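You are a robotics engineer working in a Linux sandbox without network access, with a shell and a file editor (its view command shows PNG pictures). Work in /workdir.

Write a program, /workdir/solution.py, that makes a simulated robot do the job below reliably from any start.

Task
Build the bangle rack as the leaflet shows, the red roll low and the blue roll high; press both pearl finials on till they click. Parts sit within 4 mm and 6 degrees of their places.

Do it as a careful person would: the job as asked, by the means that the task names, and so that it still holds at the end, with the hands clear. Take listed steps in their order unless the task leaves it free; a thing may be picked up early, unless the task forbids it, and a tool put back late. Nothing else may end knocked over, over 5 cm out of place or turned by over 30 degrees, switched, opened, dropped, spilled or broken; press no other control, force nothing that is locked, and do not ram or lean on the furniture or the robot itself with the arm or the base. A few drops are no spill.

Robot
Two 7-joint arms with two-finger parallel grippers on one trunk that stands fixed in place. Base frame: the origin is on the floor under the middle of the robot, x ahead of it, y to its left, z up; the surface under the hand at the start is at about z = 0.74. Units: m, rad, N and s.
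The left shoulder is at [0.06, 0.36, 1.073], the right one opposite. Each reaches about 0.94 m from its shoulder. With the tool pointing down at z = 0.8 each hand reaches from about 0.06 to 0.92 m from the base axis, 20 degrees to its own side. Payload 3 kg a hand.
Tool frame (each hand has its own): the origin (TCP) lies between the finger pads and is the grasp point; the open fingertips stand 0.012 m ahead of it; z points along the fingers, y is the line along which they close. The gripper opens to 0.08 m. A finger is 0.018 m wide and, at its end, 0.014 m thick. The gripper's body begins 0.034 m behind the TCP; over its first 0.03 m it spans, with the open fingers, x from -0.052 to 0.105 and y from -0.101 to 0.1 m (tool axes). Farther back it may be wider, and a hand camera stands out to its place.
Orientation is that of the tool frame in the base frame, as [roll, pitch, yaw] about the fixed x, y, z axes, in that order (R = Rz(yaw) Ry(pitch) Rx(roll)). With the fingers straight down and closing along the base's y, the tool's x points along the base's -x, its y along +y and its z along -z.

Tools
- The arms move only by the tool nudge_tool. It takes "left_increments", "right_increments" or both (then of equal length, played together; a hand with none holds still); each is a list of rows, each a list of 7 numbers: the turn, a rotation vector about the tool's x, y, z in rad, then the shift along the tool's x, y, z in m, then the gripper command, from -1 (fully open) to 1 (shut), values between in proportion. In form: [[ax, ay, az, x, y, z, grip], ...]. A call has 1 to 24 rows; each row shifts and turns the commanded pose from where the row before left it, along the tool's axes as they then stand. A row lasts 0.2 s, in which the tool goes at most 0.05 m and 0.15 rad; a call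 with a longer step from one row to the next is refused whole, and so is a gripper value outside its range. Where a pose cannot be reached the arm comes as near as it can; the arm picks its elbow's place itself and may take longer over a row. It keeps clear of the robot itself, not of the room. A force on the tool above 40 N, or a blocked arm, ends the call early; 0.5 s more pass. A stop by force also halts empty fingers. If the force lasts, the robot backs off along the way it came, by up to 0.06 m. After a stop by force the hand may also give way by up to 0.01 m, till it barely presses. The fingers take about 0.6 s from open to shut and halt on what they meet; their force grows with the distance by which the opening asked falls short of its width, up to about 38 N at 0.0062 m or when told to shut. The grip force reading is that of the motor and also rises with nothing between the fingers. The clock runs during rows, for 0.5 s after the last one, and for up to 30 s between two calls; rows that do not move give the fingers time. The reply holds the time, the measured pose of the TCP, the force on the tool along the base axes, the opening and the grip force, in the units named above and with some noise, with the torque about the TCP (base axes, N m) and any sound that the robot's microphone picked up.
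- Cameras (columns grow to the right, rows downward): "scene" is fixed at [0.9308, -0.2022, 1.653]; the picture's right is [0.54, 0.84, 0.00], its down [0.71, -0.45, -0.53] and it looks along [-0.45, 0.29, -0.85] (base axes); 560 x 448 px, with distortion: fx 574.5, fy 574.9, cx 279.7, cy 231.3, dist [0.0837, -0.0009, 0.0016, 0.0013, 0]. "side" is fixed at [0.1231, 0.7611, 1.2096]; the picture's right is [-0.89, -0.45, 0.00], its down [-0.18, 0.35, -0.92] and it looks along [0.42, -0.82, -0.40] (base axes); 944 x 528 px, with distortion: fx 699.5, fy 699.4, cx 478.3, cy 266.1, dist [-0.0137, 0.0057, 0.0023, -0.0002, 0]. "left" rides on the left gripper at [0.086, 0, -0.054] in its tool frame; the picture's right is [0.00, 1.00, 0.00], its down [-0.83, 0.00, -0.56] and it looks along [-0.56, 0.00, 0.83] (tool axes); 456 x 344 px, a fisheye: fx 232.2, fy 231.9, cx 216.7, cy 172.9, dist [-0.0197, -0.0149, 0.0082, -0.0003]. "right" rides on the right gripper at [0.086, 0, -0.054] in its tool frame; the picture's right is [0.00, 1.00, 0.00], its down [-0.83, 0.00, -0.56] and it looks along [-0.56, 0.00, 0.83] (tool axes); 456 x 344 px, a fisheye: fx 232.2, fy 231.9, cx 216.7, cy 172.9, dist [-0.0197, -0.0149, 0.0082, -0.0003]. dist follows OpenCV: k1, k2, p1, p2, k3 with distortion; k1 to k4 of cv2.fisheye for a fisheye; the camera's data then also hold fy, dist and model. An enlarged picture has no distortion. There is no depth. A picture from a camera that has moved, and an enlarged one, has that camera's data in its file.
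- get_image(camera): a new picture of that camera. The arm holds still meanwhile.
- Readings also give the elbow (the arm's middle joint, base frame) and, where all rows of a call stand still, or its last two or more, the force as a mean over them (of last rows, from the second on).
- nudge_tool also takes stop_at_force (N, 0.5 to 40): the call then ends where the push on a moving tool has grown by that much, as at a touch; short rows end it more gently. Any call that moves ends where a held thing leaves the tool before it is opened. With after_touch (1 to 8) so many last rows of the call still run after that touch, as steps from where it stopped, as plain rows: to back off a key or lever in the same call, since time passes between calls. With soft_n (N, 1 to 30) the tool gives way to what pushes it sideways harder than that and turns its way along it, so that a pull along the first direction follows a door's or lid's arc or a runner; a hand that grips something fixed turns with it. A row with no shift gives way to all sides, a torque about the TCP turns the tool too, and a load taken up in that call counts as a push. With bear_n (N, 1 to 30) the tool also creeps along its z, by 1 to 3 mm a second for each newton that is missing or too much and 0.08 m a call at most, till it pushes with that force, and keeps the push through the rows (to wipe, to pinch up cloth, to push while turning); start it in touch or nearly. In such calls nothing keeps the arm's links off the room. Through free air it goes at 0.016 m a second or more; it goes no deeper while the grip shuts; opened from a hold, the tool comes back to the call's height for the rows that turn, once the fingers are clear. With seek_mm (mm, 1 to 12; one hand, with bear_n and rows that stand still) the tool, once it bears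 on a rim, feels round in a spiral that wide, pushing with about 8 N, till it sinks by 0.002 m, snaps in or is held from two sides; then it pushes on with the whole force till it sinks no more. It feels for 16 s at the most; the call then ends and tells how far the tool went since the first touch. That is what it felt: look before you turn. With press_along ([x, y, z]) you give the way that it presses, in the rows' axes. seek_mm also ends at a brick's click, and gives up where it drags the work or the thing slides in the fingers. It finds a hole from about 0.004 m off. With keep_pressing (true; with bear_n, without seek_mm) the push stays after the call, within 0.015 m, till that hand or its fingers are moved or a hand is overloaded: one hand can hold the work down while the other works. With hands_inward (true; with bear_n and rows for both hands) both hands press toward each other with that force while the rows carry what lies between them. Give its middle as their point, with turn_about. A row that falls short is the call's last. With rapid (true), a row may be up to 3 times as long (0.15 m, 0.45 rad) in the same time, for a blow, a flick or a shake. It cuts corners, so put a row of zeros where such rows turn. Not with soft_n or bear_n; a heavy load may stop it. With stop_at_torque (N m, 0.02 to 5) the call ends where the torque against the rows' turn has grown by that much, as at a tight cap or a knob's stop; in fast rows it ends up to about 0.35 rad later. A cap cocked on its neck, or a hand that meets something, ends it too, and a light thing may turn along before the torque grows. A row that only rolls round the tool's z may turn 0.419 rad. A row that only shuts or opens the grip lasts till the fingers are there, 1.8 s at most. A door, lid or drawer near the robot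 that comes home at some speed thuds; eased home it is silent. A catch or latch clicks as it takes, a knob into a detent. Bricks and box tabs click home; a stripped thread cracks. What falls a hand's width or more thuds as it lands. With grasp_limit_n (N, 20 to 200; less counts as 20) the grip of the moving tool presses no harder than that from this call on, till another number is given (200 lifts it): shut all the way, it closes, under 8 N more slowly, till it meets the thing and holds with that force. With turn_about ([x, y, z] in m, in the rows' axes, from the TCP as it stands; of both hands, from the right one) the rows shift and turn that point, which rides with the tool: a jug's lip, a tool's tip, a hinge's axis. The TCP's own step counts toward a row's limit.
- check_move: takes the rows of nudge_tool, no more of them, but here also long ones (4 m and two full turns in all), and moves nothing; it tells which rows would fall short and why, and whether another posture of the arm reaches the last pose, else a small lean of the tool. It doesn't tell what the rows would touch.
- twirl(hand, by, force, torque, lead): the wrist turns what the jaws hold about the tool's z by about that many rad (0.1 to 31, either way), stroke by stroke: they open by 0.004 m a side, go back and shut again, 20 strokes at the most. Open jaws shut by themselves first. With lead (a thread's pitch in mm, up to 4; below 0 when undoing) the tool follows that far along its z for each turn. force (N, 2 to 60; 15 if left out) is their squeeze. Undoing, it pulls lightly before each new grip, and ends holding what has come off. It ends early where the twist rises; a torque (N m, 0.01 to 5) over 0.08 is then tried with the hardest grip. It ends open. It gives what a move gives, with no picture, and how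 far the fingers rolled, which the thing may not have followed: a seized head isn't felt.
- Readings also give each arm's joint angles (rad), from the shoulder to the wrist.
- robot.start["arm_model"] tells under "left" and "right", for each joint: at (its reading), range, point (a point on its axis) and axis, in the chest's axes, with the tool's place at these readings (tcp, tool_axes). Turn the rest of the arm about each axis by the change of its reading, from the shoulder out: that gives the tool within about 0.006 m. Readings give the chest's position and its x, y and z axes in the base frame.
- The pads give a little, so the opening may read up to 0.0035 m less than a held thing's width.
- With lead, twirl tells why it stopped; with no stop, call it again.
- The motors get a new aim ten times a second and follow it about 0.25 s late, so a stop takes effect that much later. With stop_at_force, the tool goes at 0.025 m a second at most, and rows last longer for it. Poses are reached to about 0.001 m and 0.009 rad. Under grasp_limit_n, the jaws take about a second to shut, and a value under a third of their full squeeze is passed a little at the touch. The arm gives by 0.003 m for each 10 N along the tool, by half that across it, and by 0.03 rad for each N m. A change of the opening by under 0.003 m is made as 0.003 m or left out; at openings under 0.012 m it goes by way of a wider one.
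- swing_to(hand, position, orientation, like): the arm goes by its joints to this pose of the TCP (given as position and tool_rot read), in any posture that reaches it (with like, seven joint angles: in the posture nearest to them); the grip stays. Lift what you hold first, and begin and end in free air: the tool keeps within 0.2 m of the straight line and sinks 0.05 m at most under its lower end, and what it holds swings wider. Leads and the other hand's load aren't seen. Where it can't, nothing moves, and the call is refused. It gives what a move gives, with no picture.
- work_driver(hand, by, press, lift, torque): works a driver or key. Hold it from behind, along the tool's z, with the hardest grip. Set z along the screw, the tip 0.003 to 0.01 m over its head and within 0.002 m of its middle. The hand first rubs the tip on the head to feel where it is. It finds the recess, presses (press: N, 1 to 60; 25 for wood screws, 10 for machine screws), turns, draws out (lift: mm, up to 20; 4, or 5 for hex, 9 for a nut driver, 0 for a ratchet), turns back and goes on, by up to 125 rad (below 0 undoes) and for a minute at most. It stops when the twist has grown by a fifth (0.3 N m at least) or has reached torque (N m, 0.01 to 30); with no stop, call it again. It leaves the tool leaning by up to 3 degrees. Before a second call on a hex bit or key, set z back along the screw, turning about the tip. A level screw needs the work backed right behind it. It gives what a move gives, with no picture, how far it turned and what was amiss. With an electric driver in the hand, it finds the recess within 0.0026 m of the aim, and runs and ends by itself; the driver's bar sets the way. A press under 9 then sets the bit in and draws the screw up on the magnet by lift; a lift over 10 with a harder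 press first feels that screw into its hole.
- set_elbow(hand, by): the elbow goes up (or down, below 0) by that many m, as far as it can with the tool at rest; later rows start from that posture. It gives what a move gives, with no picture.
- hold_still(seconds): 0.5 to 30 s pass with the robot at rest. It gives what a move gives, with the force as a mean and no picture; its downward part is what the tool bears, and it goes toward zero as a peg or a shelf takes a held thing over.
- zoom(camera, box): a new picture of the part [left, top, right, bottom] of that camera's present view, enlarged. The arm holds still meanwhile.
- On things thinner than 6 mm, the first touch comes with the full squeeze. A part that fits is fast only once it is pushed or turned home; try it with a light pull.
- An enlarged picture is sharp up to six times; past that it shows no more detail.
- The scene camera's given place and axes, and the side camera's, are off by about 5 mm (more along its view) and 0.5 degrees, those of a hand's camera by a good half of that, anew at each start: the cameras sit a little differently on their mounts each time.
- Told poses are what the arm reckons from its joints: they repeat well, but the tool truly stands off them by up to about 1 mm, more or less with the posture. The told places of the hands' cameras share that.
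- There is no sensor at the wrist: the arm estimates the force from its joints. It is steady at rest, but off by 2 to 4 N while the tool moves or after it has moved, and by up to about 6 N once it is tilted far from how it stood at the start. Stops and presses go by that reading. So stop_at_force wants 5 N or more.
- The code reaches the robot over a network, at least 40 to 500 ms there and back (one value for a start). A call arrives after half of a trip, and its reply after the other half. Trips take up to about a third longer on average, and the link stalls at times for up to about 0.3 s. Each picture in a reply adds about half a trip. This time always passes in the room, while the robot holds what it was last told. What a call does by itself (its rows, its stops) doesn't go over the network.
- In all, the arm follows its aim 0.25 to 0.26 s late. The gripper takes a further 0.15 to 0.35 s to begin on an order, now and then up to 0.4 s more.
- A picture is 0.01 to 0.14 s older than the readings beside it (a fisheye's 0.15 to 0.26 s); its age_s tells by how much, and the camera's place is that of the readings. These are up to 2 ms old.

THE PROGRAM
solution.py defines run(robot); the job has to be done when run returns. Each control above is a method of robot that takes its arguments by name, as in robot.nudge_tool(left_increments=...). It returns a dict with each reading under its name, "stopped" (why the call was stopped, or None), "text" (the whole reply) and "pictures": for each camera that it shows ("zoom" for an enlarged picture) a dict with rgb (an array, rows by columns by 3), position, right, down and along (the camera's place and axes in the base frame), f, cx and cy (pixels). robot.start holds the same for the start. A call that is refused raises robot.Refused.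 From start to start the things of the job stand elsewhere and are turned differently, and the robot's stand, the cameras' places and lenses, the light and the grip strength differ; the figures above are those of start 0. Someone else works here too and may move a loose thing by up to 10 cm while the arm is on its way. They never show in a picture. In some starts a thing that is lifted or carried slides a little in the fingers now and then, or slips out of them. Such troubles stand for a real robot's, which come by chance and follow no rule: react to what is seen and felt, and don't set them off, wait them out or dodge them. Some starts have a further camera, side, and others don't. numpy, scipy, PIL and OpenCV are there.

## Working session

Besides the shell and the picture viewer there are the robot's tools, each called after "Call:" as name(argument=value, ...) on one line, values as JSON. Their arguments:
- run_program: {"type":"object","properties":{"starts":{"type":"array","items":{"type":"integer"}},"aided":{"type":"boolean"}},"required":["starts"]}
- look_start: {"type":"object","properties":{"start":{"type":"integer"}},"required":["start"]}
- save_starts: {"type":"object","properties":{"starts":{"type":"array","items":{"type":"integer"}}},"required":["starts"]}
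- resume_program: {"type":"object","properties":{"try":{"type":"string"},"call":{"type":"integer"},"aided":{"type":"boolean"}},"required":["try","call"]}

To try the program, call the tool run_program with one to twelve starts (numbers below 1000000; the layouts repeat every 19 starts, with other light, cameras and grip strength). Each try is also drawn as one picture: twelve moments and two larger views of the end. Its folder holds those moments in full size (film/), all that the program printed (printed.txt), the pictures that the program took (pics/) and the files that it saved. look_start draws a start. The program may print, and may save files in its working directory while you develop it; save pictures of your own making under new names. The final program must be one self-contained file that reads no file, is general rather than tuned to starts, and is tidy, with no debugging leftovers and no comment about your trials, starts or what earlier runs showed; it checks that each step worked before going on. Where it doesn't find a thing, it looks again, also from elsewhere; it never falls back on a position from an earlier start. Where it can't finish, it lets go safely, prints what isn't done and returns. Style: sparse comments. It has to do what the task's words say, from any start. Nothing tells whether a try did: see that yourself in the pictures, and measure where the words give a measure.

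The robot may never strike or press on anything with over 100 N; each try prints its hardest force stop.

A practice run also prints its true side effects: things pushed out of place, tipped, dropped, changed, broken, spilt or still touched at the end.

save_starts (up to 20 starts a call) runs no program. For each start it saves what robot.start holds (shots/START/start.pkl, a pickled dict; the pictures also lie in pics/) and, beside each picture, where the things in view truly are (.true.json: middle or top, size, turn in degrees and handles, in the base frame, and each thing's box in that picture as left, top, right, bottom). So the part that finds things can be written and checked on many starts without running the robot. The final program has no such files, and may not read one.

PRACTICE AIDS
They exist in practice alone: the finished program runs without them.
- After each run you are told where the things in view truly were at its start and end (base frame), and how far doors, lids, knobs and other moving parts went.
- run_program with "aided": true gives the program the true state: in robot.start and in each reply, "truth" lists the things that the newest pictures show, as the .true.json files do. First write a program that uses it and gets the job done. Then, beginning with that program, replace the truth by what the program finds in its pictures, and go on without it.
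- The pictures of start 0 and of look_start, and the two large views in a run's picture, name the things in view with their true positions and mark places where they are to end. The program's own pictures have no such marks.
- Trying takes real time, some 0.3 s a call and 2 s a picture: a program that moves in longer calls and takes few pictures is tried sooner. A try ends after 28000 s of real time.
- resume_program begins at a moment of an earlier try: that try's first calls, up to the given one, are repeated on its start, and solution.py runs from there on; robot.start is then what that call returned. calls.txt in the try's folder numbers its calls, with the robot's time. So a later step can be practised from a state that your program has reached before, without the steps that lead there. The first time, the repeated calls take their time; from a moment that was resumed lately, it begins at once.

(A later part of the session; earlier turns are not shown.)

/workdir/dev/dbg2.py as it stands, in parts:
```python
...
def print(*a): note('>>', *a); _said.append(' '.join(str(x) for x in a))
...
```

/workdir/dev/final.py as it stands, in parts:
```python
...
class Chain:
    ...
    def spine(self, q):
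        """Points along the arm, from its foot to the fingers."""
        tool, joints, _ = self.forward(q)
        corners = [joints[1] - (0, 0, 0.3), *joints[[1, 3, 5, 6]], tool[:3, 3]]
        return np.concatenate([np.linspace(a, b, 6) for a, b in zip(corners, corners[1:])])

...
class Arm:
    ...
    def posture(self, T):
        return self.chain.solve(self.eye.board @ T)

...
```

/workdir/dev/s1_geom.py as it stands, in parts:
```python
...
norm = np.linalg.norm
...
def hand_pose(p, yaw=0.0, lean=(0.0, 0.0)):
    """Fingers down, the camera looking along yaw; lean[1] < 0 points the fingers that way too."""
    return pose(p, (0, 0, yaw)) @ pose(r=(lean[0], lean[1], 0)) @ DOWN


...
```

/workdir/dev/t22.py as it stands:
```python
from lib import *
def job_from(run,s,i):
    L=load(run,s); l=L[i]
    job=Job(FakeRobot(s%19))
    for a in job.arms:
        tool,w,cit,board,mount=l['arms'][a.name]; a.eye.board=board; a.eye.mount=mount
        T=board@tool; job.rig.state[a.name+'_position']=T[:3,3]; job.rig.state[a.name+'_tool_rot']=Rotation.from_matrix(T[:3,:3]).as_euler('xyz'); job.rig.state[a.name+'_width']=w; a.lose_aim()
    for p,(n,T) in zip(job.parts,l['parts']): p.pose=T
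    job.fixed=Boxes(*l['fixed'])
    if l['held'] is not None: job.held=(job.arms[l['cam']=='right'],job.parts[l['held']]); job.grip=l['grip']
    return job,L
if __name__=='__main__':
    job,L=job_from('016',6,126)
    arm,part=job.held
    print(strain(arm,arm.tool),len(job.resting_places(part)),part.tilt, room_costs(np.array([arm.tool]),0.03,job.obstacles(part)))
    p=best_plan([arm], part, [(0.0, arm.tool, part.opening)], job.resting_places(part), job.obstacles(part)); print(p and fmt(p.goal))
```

View /workdir/dev/v.png

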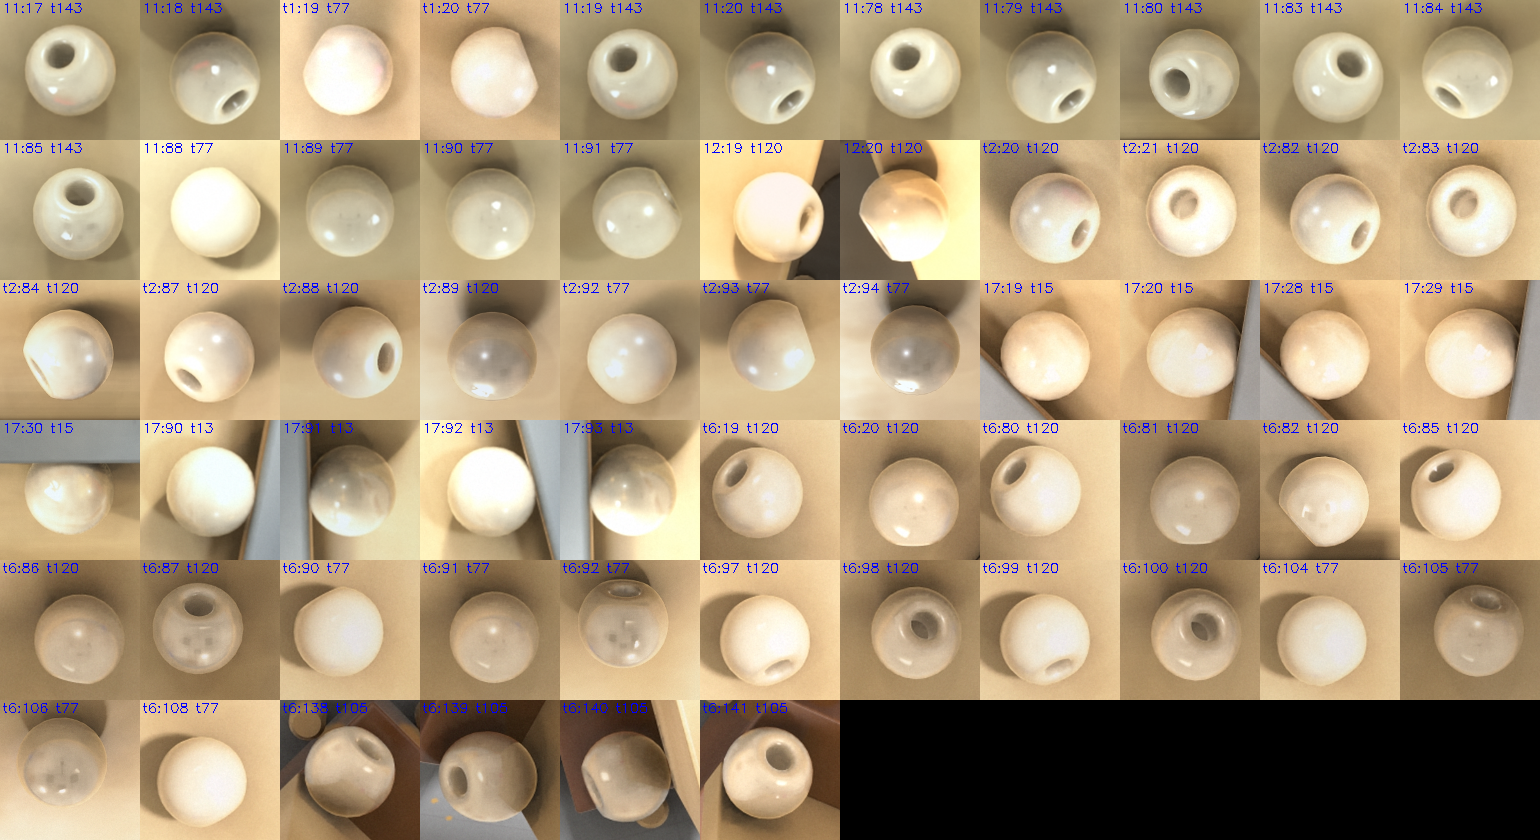

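```bash
cd /workdir/runs; grep -h " spot " 016*/notes.txt | grep -v finial | awk '{print $4,$5,$6,$9}' | sort | awk '{k=$1" "$2" "$3; a[k]=a[k]" "$4} END{for(k in a) print k,a[k]}'; echo; grep -h " study " 016*/notes.txt | awk '{print $4,$5,$6,$9}' | sort | awk '{k=$1" "$2" "$3; a[k]=a[k]" "$4} END{for(k in a) print k,a[k]}'; grep -h ">> trouble" 01[56]*/notes.txt | sort | uniq -c | sort -rn; cat 016_start3/notes.txt | cut -c1-200 | head -120
```

```text
True right end  0.63 0.71 0.78 0.79 0.79 0.81 0.83 0.83 0.84 0.84 0.87 0.89
True red roll  0.00 0.16 0.19 0.20 0.21 0.22 0.24 0.25 0.25 0.26 0.27 0.28 0.30
True blue roll  0.21 0.22 0.22 0.24 0.24 0.24 0.24 0.25 0.25 0.25 0.26 0.27 0.28 0.29 0.30 0.40 0.77
False tie rail  0.50 0.50
True tie rail  0.59 0.78 0.79 0.80 0.80 0.81 0.83 0.83 0.83 0.84 0.84 0.85 0.85 0.85 0.85 0.86 0.87 0.94 0.98 1.00
True left end  0.33 0.34 0.35 0.36 0.40 0.41 0.43 0.43 0.46 0.50 0.51 0.52

True right end  0.55 0.63 0.66 0.70 0.71 0.72 0.73 0.75 0.77 0.77 0.78 0.79 0.79 0.79 0.80 0.81 0.81 0.83 0.83 0.83 0.85 0.86 0.90 0.91
True red roll  0.77 0.93 0.93 0.93 0.94 0.94 0.95 0.95 0.95 0.95 0.95 0.95 0.96 0.97 0.97 0.97 0.97 0.98 0.98 0.98 0.98 0.98 0.99
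True blue roll  0.61 0.61 0.61 0.63 0.82 0.84 0.85 0.86 0.86 0.87 0.89 0.90 0.90 0.92 0.92 0.93 0.93 0.95 0.95 0.95 0.96 0.96 0.96 0.96 0.97 0.97 0.98
True tie rail  0.81 0.84 0.85 0.85 0.86 0.89 0.90 0.91 0.91 0.92 0.93 0.93 0.93 0.95 0.96 0.96 0.96 0.96 0.96 0.97 0.97 0.97 0.97 0.97 0.98 0.98 0.98 0.98 0.98 0.99 0.99
True left end  0.69 0.72 0.72 0.75 0.75 0.75 0.76 0.78 0.79 0.80 0.81 0.81 0.84 0.85 0.85 0.86 0.86 0.87 0.87 0.88 0.88 0.90 0.91 0.94
     11 >> trouble: the finial is no longer where it lay
     10 >> trouble: there is no room to take the finial
      9 >> trouble: the tie rail does not go into its place
      5 >> trouble: the right end is not to be found
      5 >> trouble: the finial is not to be found
      5 >> trouble: the blue roll is not to be found
      4 >> trouble: the blue roll is no longer where it lay
      2 >> trouble: the red roll is no longer where it lay
      1 >> trouble: the right hand was stopped: stopped in row 4 (right hand): the held thing left the tool; the commanded pose is now the measured one
      1 >> trouble: the right hand does not reach its aim
      1 >> trouble: the right end slipped out of the fingers
      1 >> trouble: the left hand was stopped: stopped in row 17 (left hand): the held thing left the tool; the commanded pose is now the measured one
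      1 >> trouble: the finial does not go into its place
      1 >> trouble: the finial did not stay on its peg
      1 >> trouble: the fingers did not close on the finial
      1 >> trouble: the blue roll does not sit in its place
#23 t32 touch True tool [-0.  -0.2 31. ] F [1.2 0.3 0.9]
#25 t35 calibrate left sh 0.87 board [-0.1  1.2 -0.9] [-0.  0.  1.]
#53 t73 touch True tool [ 0.1 -0.1 34.5] F [1.6 1.6 0.9]
#55 t76 calibrate right sh 0.93 board [-0.7  0.4 -0.1] [-0.  0.  1.]
#63 t85 spot True left end L16 sh 0.33 est [ 45.1 149.7  70.5] err [ 0.1 -0.3  0.5] yaw -90.0 tilt 0
#63 t85 spot True right end L16 sh 0.81 est [  34.8 -150.9   70.3] err [-0.2 -0.9  0.3] yaw 90.0 tilt 0
#63 t85 spot True tie rail L16 sh 0.83 est [-110.9   -0.6   13.9] err [-0.9 -0.6 -0.1] yaw -90.0 tilt 0
#63 t85 spot True red roll L16 sh 0.21 est [-93.2 257.8  12. ] err [-0.2 -1.2 -3. ] yaw -123.0 tilt 11
#63 t85 spot True blue roll L16 sh 0.22 est [  20.4 -235.2   16.4] err [ 0.4 -0.2 -1.6] yaw 0.0 tilt 0
      hole n2 tilt 72 dark 0.131 h 7.9 miss 0.3
      hole n3 tilt 78 dark 0.184 h 8.0 miss 0.4
      hole n4 tilt 61 dark 0.000 h 7.8 miss 0.4
      hole n5 tilt 60 dark 0.000 h 7.8 miss 0.4
#86 t123 study_finial True finial L21 sh 1.00 est [   4.  -277.9    7.8] err [ 0.   0.1 -0.2] yaw -60.0 tilt 0 hole 0.0
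#86 t123 spot True finial L21 sh 1.00 est [   4.  -277.9    7.8] err [ 0.   0.1 -0.2] yaw -60.0 tilt 0 cpu1.6
      hole n2 tilt 69 dark 0.000 h 8.3 miss 0.2
#97 t139 study_finial True finial L23 sh 1.00 est [-117.1  129.9    8.3] err [-0.1 -0.1  0.3] yaw -61.0 tilt 0 hole 0.0
#97 t139 spot True finial L23 sh 1.00 est [-117.1  129.9    8.3] err [-0.1 -0.1  0.3] yaw -61.0 tilt 0
#97 t139 clear_ahead  cpu2.1
#107 t155 study True left end L25 sh 0.81 est [ 45.  149.7  70.9] err [-0.  -0.3  0.9] yaw -90.0 tilt 0 off 84.9
#107 take left end left c0.22 hand [ 66.9 149.8 103.9   0.   -0.   -0.2] w0.030 to [ 0. 75.] t0
#119 t171 check_hold left end L27 sh 0.92 est [ 45.7 150.2 100.8] err [0.7 0.2 0.8] yaw -90.0 tilt 0 tool [ 66.7 150.  133.6] F [-0.5 -0.4 -1.9] w 0.0078 grip [45.1 -0.2 96.3]
#122 t175 check_hold left end L28 sh 0.97 est [  4.1  75.1 113.1] err [0.1 0.1 1.1] yaw -90.0 tilt 1 tool [ 26.   75.  145.4] F [ 0.5  0.1 -0.4] w 0.0078 grip [45.7 -0.1 95.9]
#123 t175 seen_goal L29 sh 0.99 shift [-0.5  0.2 -0.1]
#126 t180 touch True tool [ 26.6  74.7 108.1] F [0.4 0.3 2.3]
#128 t181 check_hold left end L30 sh 0.96 est [ 4.9 74.9 75.7] err [-0.1 -0.1  0.7] yaw -90.0 tilt 0 tool [ 26.7  74.7 108.1] F [0.3 0.3 1.9] w 0.0078 grip [45.8 -0.  95.9]
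#141 t198 study True left end L32 sh 0.84 est [ 5.  75.2 75.2] err [-0.   0.2  1.2] yaw -90.0 tilt 0 off 1.1
>> done: left end
#141 t198 clear_ahead  cpu1.8
#152 t215 study True right end L34 sh 0.80 est [  35.2 -150.    70.6] err [0.2 0.  0.6] yaw 90.0 tilt 0 off 180.5
#152 take right end right c0.96 hand [  13.1 -149.9  103.6    3.1    0.    -0.2] w0.030 to [  0. -75.] t0
#164 t230 check_hold right end L36 sh 0.99 est [  34.5 -150.5  100.4] err [ 0.5 -0.5  0.4] yaw 90.0 tilt 0 tool [  12.9 -150.3  133.8] F [ 1.9  1.2 -2.7] w 0.0078 grip [46.6  0.3 96.7]
#168 t238 check_hold right end L37 sh 0.98 est [  4.5 -74.3 112.8] err [ 0.5 -0.3 -0.2] yaw -90.0 tilt 1 tool [ 26.  -74.7 146.1] F [ 1.1  0.7 -1. ] w 0.0078 grip [46.6  0.3 96.4]
#169 t238 seen_goal L38 sh 1.00 shift [-0.1  0.2 -0.2]
#172 t244 touch True tool [ 27.  -74.9 107.8] F [ 1.3 -0.8  0.2]
#174 t245 check_hold right end L39 sh 0.98 est [  4.6 -74.8  75. ] err [0.6 0.2 0. ] yaw -90.0 tilt 0 tool [ 26.4 -75.1 108.1] F [ 2.7 -0.5 -0.4] w 0.0078 grip [47.1  0.2 96.1]
#187 t262 study True right end L41 sh 0.85 est [  4.6 -74.4  75.4] err [-0.4  0.6  1.4] yaw -90.0 tilt 0 off 1.6
>> done: right end
#187 t262 clear_ahead  cpu1.9
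#197 t280 study True tie rail L43 sh 0.89 est [-110.2   -0.1   15.2] err [-0.2 -0.1  1.2] yaw -90.0 tilt 0 off 140.9
#197 take tie rail left c0.62 hand [-110.2   11.9   17.2   -1.6   -0.     0. ] w0.020 to [0. 0.] t0
#210 t298 check_hold tie rail L45 sh 1.00 est [-109.6   -0.4   44.7] err [ 0.4 -0.4  0.7] yaw -90.0 tilt 0 tool [-109.7   12.    47. ] F [ 0.1 -0.9 -0.6] w 0.0036 grip [-12.4   0.1  16.2]
#213 t302 check_hold tie rail L46 sh 0.97 est [  0.1   0.6 151.5] err [ 0.1 -0.4  0.5] yaw -90.0 tilt 0 tool [ -0.1  12.9 153.7] F [ 0.6 -0.2  1.6] w 0.0036 grip [-12.3   0.2  16.1]
#214 t302 seen_goal L47 sh 0.78 shift [-0.  -0.   0.4]
#217 t309 touch True tool [  0.1  12.1 105.8] F [0.1 0.8 1.8]
#219 t310 check_hold tie rail L48 sh 1.00 est [  0.1  -0.  103.3] err [ 0.1 -0.   0.3] yaw -90.0 tilt 0 tool [  0.1  12.2 105.9] F [0.2 1.  1.8] w 0.0036 grip [-12.1   0.1  16.6]
#229 t325 study True tie rail L50 sh 0.93 est [ -1.1  -0.1 103.8] err [-0.1 -0.1  0.8] yaw -90.0 tilt 0 off 1.4
>> done: tie rail
#229 t325 clear_ahead 
#238 t340 study True red roll L52 sh 0.77 est [-91.9 257.7  14.4] err [ 1.1 -1.3 -0.6] yaw -123.0 tilt 11 off 300.1
#238 take red roll left c1.09 hand [-91.9 257.7  13.4  -2.2   0.   -0. ] w0.050 to [-42.   0.] t35
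#250 t356 check_hold red roll L54 sh 0.86 est [-92.7 257.8  44.8] err [ 0.3 -0.2 -0.2] yaw -123.0 tilt 11 tool [-92.4 258.3  43.3] F [ 0.5 -0.6 -1.6] w 0.0276 grip [-0.7  0.  -1.5]
#253 t361 check_hold red roll L55 sh 0.93 est [-43.    0.5 129.3] err [ 1.  -0.5  0.3] yaw -89.0 tilt 29 tool [-42.    0.7 127.9] F [0.1 0.3 0.7] w 0.0276 grip [-0.1  0.1 -1.7]
#254 t361 seen_goal L56 sh 0.87 shift [ 0.2 -0.   0.1]
#257 t367 touch True tool [-40.6   0.1  85.9] F [ 0.   1.2 -0.3]
#259 t368 check_hold red roll L57 sh 0.92 est [-41.4  -0.1  86.9] err [ 1.6 -0.1 -0.1] yaw -90.0 tilt 29 tool [-40.6  -0.   86. ] F [-0.2  1.3 -0.4] w 0.0276 grip [-0.1  0.1 -1.2]
#271 t384 study True red roll L59 sh 0.95 est [-42.9  -0.1  88. ] err [ 0.1 -0.1  1. ] yaw -90.0 tilt 31 off 1.6
>> done: red roll
#271 t384 clear_ahead  cpu1.6
#281 t402 study True blue roll L61 sh 0.98 est [  19.8 -234.8   18.7] err [-0.2  0.2  0.7] yaw 0.0 tilt 0 off 350.2
#281 take blue roll right c0.88 hand [  31.7 -234.8   17.6    0.     0.     0. ] w0.050 to [42.  0.] t0
#293 t418 check_hold blue roll L63 sh 0.97 est [  19.6 -234.8   46.8] err [-0.4  0.2 -0.2] yaw 0.0 tilt 1 tool [  31.6 -234.9   47.1] F [ 1.2  0.4 -2.9] w 0.0278 grip [12.   0.2  0.3]
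#296 t424 check_hold blue roll L64 sh 0.98 est [ 42.4  -0.1 169.1] err [ 0.4 -1.1 -0.9] yaw 90.0 tilt 1 tool [ 42.6  11.9 169.3] F [ 0.5 -0.1 -2.2] w 0.0278 grip [11.9  0.2  0.3]
#297 t424 seen_goal L65 sh 0.96 shift [-0.2 -0.2  0.3]
#300 t430 touch True tool [ 43.   11.3 126.4] F [ 2.9  1.  -0.6]
#302 t431 check_hold blue roll L66 sh 0.97 est [ 42.7  -0.7 125.6] err [-0.3 -0.7 -1.4] yaw 90.0 tilt 1 tool [ 43.   11.3 126.4] F [ 2.9  0.9 -0.8] w 0.0278 grip [11.9  0.2  0.9]
#312 t446 study True blue roll L68 sh 0.95 est [ 41.9  -0.2 127.8] err [-0.1 -0.2  0.8] yaw 90.0 tilt 11 off 1.0
>> done: blue roll
      hole n2 tilt 64 dark 0.036 h 8.2 miss 0.2
#321 t461 study_finial True finial L70 sh 1.00 est [   4.2 -277.7    8.2] err [0.2 0.3 0.2] yaw -60.0 tilt 0 hole 0.0
#321 take finial right c0.43 hand [   4.2 -277.7   13.3    2.6    0.     0. ] w0.034 to [ 60. -75.] t0
#331 t473 check_hold finial L72 sh 0.96 est [   2.9 -278.1   37.9] err [-0.1 -0.1 -0.1] yaw -60.0 tilt 1 tool [   3.9 -278.5   43.4] F [ 0.9  0.5 -2.2] w 0.0166 grip [-1.1  0.2  5.5]
#334 t478 check_hold finial L73 sh 1.00 est [ 60.1 -75.1 166.7] err [ 0.1 -0.1 -0.3] yaw -60.0 tilt 1 tool [ 60.9 -75.3 171.9] F [ 0.9 -0.1 -1.4] w 0.0166 grip [-0.8  0.2  5.2]
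#335 t478 seen_goal L74 sh 0.80 shift [-1.1  0.1 -0. ]
#338 t483 touch True tool [ 60.5 -74.5 151. ] F [1.5 0.8 2.4]
#340 t484 check_hold finial L75 sh 1.00 est [ 59.8 -74.5 145.9] err [ 0.8 -0.5 -0.1] yaw -60.0 tilt 1 tool [ 60.5 -74.6 151. ] F [1.4 0.8 2.4] w 0.0166 grip [-0.6  0.2  5.2]
   #341 nudge_tool ['heard: snap']
#341 t486 touch False tool [ 60.9 -73.6 148.8] F [ 0.7 -0.3 19.8]
>> done: finial
      hole n2 tilt 68 dark 0.000 h 8.0 miss 0.2
#356 t508 study_finial True finial L78 sh 1.00 est [-116.9  130.1    8. ] err [ 0.1  0.1 -0. ] yaw -61.0 tilt 0 hole 0.0
#356 take finial left c0.48 hand [-116.9  130.1   13.3   -3.1    0.     0. ] w0.034 to [60. 75.] t0
#368 t527 check_hold finial L80 sh 1.00 est [-117.5  129.9   39.2] err [ 0.5 -0.1  0.2] yaw -62.0 tilt 7 tool [-116.7  130.    43.9] F [-0.3  0.7 -1.2] w 0.0164 grip [-0.8  0.1  4.7]
#371 t533 check_hold finial L81 sh 1.00 est [ 60.7  76.4 166.3] err [ 0.7 -0.6 -0.7] yaw -32.0 tilt 7 tool [ 61.   76.7 170.8] F [-0.3  0.1  0.5] w 0.0164 grip [-0.4  0.1  4.5]
#372 t533 seen_goal L82 sh 0.82 shift [ 0.1 -0.3 -0. ]
#375 t538 touch True tool [ 60.5  74.4 150.4] F [-0.7  0.2  0.3]
#377 t538 check_hold finial L83 sh 0.96 est [ 60.3  74.9 146.5] err [ 0.3 -0.1 -0.5] yaw -35.0 tilt 5 tool [ 60.6  75.2 150.5] F [ 0.2 -0.8 -0.5] w 0.0164 grip [-0.4  0.1  4. ]
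   #378 nudge_tool ['heard: snap']
#378 t540 touch False tool [ 61.7  73.2 148.9] F [-1.8 -0.2 18. ]
>> done: finial
>> the rack is built
```

```bash
cd /workdir/runs; grep " study True .* end" 016*/notes.txt | awk '$9<0.73' | cut -c1-150; cat ../dev/t14.py; grep -n "would meet\|does not reach" 016_start4/notes.txt | cut -c1-300
```

```text
016_start14/notes.txt:#141 t217 study True right end L32 sh 0.63 est [  34.5 -149.9   70.7] err [-0.5  0.1  0.7] yaw 90.0 tilt 0 off 179.6
016_start14/notes.txt:#176 t270 study True right end L39 sh 0.70 est [  4.  -75.2  75.1] err [-1.  -0.2  1.1] yaw -90.0 tilt 0 off 1.2
016_start17/notes.txt:#177 t274 study True left end L39 sh 0.72 est [ 4.6 75.4 75.5] err [-0.4  0.4  1.5] yaw -90.0 tilt 0 off 1.2
016_start4/notes.txt:#95 t185 study True left end L22 sh 0.69 est [ 45.3 150.   70.9] err [0.3 0.  0.9] yaw -90.0 tilt 0 off 85.7
016_start6/notes.txt:#94 t157 study True left end L22 sh 0.72 est [ 44.9 150.6  71.1] err [-0.1  0.6  1.1] yaw -90.0 tilt 0 off 86.2
016_start6/notes.txt:#139 t223 study True right end L31 sh 0.55 est [  34.8 -150.5   70.8] err [-0.2 -0.5  0.8] yaw 90.0 tilt 0 off 180.6
016_start6/notes.txt:#174 t275 study True right end L38 sh 0.72 est [  4.8 -74.9  75.1] err [-0.2  0.1  1.1] yaw -90.0 tilt 0 off 0.8
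016_start7/notes.txt:#138 t220 study True right end L31 sh 0.66 est [  35.6 -150.2   71.3] err [ 0.6 -0.2  1.3] yaw 90.0 tilt 0 off 181.1
016_start7/notes.txt:#173 t273 study True right end L38 sh 0.71 est [  5.1 -74.6  75.4] err [0.1 0.4 1.4] yaw -90.0 tilt 0 off 1.2
from lib import *
L=load(sys.argv[1],int(sys.argv[2]))
SH={'end':END,'rail':RAIL,'roll':ROLL,'finial':PEARL}
ims=[]
for i in [int(a) for a in sys.argv[3:]]:
    l=L[i]; v=view_of(l); nxt=L[min(i+1,len(L)-1)]
    items=[]
    for k,(n,T) in enumerate(l['parts']):
        if T is None: continue
        if l['held']==k and l['held'] is not None:
            g=nxt['grip']; T=l['arms'][l['cam']][0]@g
        items.append((SH[n.split()[-1]],T))
    im=draw(v,items); cv2.putText(im,str(i),(3,14),0,0.5,(255,255,0),1); ims.append(im)
sheet(ims,min(3,len(ims)),size=420)
79:   #350 nudge_tool ['right hand out of reach, approached as far as the arm can: row 18 (row 18: the arm would meet the other arm; short by 0.02 m and 0.087 rad)']
80:   #352 nudge_tool ['right hand out of reach, approached as far as the arm can: row 1 (row 1: the arm would meet the other arm; short by 0.026 m and 0.105 rad)']
81:   #354 nudge_tool ['right hand out of reach, approached as far as the arm can: row 1 (row 1: the arm would meet the other arm; short by 0.026 m and 0.105 rad)']
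82:>> trouble: the right hand does not reach its aim
```

```bash
cd /workdir/dev; python3 t14.py 016 6 30 31 37 38 21 22; sed -n 70,84p ../runs/016_start4/notes.txt | cut -c1-200
```

```text
#320 t629 check_hold blue roll L69 sh 0.95 est [ 42.3   0.8 169.7] err [ 0.3 -0.2 -0.3] yaw 90.0 tilt 18 tool [ 42.3 -11.2 169.5] F [ 0.1  0.8 -1.4] w 0.0275 grip [-12.    0.   -0.3]
#321 t629 seen_goal L70 sh 0.92 shift [-0.3  0.7 -0.2]
#324 t636 touch True tool [ 41.1 -11.  126.7] F [-0.3 -0.3 -0.8]
#326 t637 check_hold blue roll L71 sh 0.96 est [ 41.2  -1.4 127.1] err [ 0.2 -1.4  0.1] yaw 90.0 tilt 18 tool [ 41.2 -11.8 126.9] F [-0.1 -0.3 -0.5] w 0.0275 grip [-10.4   0.   -0.3]
#336 t656 study True blue roll L73 sh 0.90 est [ 41.8  -0.3 127.6] err [-0.2 -1.3  0.6] yaw 90.0 tilt 11 off 0.8
>> done: blue roll
      hole n2 tilt 67 dark 0.000 h 8.1 miss 0.3
#346 t675 study_finial True finial L75 sh 1.00 est [-113.   218.7    8.1] err [ 1.  -0.3  0.1] yaw 107.0 tilt 0 hole 0.0
#346 take finial right c1.49 hand [-113.   218.7   13.3    2.6    0.     0. ] w0.034 to [ 60. -75.] t0
   #350 nudge_tool ['right hand out of reach, approached as far as the arm can: row 18 (row 18: the arm would meet the other arm; short by 0.02 m and 0.087 rad)']
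   #352 nudge_tool ['right hand out of reach, approached as far as the arm can: row 1 (row 1: the arm would meet the other arm; short by 0.026 m and 0.105 rad)']
   #354 nudge_tool ['right hand out of reach, approached as far as the arm can: row 1 (row 1: the arm would meet the other arm; short by 0.026 m and 0.105 rad)']
>> trouble: the right hand does not reach its aim
#355 t696 recover 
      hole n2 tilt 67 dark 0.000 h 8.4 miss 0.2
```

View /workdir/dev/v.png

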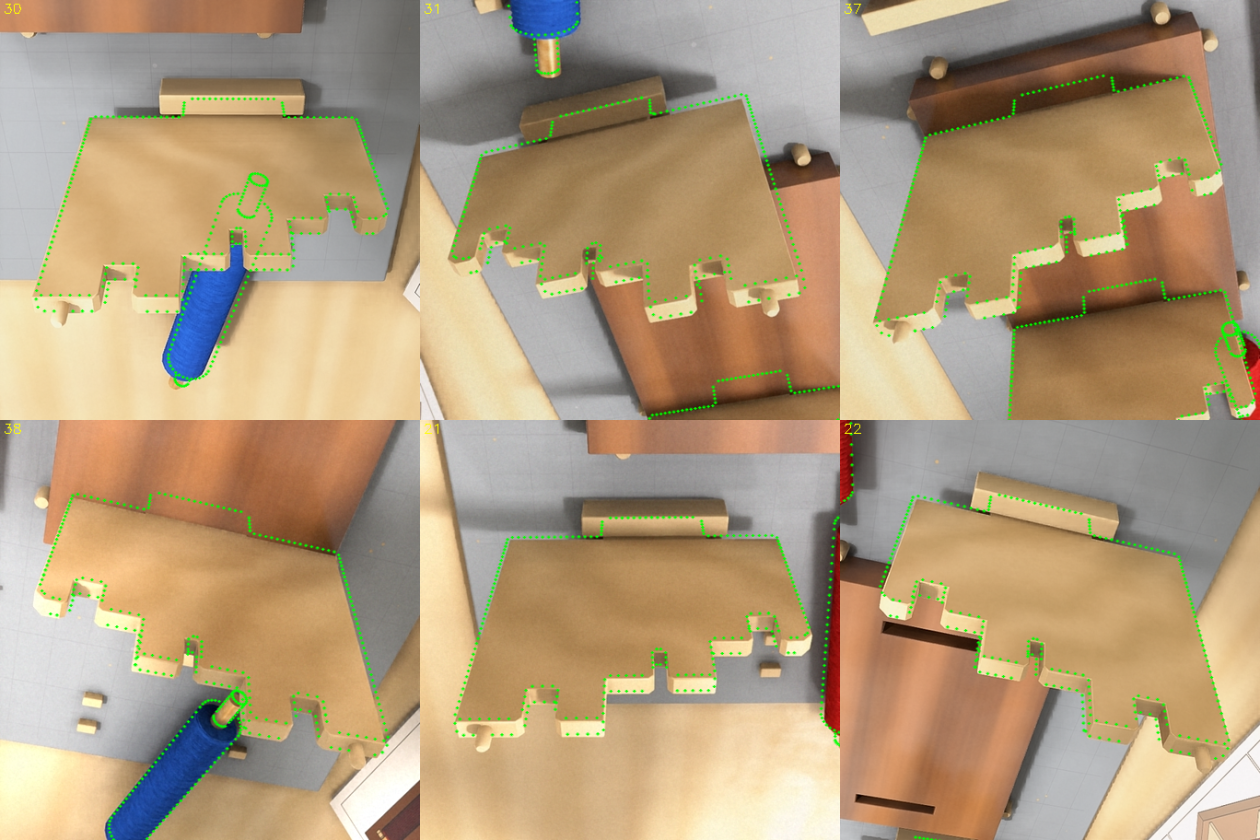

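```bash
cd /workdir/dev; cat > t28.py <<'EOF'
from t22 import *
job,L=job_from('016',4,75)
arm=job.arms[1]; other=job.arms[0]
for z in (0.0133,0.06,0.1,0.25):
    h=hand_pose((-.113,.2187,z),2.6); q=arm.posture(h); d=norm(arm.chain.spine(q)[:,None]-other.spine_at_rest,axis=2); i,j=np.unravel_index(d.argmin(),d.shape); print(z,d.min(),i,j,arm.chain.spine(q)[i],other.spine_at_rest[j])
print(other.spine_at_rest[::5]); print(arm.chain.low,arm.chain.high)
EOF
python3 t28.py; cat t8.py
```

```text
0.0133 0.2557122819436801 20 29 [0.30368474 0.21031348 0.92988018] [0.41964111 0.37997987 1.08205183]
0.06 0.22637631550819345 22 29 [0.31756131 0.24269647 0.93379793] [0.41964111 0.37997987 1.08205183]
0.1 0.2013035137737287 23 29 [0.32450487 0.258881   0.95240899] [0.41964111 0.37997987 1.08205183]
0.25 0.15417478301481471 23 28 [0.32449478 0.25866129 1.10240708] [0.41963202 0.37998171 1.10205182]
[[ 0.059956    0.36002397  0.773     ]
 [ 0.059956    0.36002397  1.073     ]
 [-0.02765862  0.355139    1.31909215]
 [ 0.17920583  0.36664692  1.32565229]
 [ 0.36686899  0.37707544  1.24622694]
 [ 0.41960474  0.37998722  1.16205182]]
[-2.74234 -1.60788 -2.74234  0.22472 -2.74234 -0.45596 -3.52774] [2.74234 1.60788 2.74234 2.91687 2.74234 3.00414 1.95694]
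# offline planner test on the 19 layouts, from truth
from lib import *
def setup(n):
    job=Job(FakeRobot(n)); tr=[]
    for f in glob.glob(f'/workdir/shots/{n}/**/*.true.json',recursive=True):
        d=json.load(open(f)); tr+= d if isinstance(d,list) else d['things']
    P=np.array([t for t in tr if t['name']=='rack plinth'][0]['centre'])-[0,0,.011]
    for a in job.arms: a.eye.board=pose(P); a.parked=True
    def uniq(name):
        o=[]
        for t in tr:
            c=np.array(t['centre'])-P
            if t['name']==name and all(norm(c-x[0])>.01 for x in o): o.append((c,np.radians(t['yaw']),t['tilt']))
        return sorted(o,key=lambda x:-x[0][1])
    job.ends[0].pose=HOLDERS[0]; job.ends[1].pose=HOLDERS[3]; job.rail.pose=Rail.rests[0]
    for r,(c,y,_) in zip(job.rolls,uniq('bangle roll')): r.pose=placed(*c,y)
    for r,(c,y,t) in zip(job.finials,uniq('pearl finial')):
        t=np.radians(t if t>30 else 0); r.lay((c[0],c[1],surface_at(c)+(0.009 if t else 0.0075)),np.array([np.sin(t)*np.cos(y),np.sin(t)*np.sin(y),-np.cos(t)]))
    lf=uniq('bangle rack leaflet')
    if lf: c,y,_=lf[0]; job.fixed+=LEAFLET.at(placed(c[0],c[1],TABLE,y+PI/2)@pose((-0.095,0,0)))
    return job
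def ps(p): return 'NONE' if p is None else '%s%.1f'%(p.arm.name[0].upper(),p.cost)
def simulate(job):
    out=[]
    def set_aside(part):
        p=job.plan_aside(part)
        if p is None: raise Trouble('no room '+part.name)
        part.pose=p.goal
        s='[%s>%s%s'%(part.name[:3],ps(p),np.round(p.goal[:2,3]*1e3).astype(int))
        if isinstance(part,Finial):
            s+='t%.0f'%np.degrees(part.tilt)
            if part.tilt<.5: part.lay(part.middle)
        out.append(s+']')
    job.set_aside=set_aside; job.locate=lambda part:None
    try:
        for part in job.parts:
            if part.pose is None: out.append('?'); continue
            if isinstance(part,Finial): p=job.stand_up(part)
            else:
                job.clear_ahead(); p=job.plan_build(part)
            out.append(part.name[:3]+':'+ps(p)); part.pose=part.goals[0] if p is None else p.goal; part.done=True
    except Trouble as e: out.append('TROUBLE %s'%e)
    return out
if __name__=='__main__':
  for n in [int(a) for a in sys.argv[1:]] or range(19):
    job=setup(n); t0=time.time(); print(n,*simulate(job),round(time.time()-t0,1),flush=True)
```

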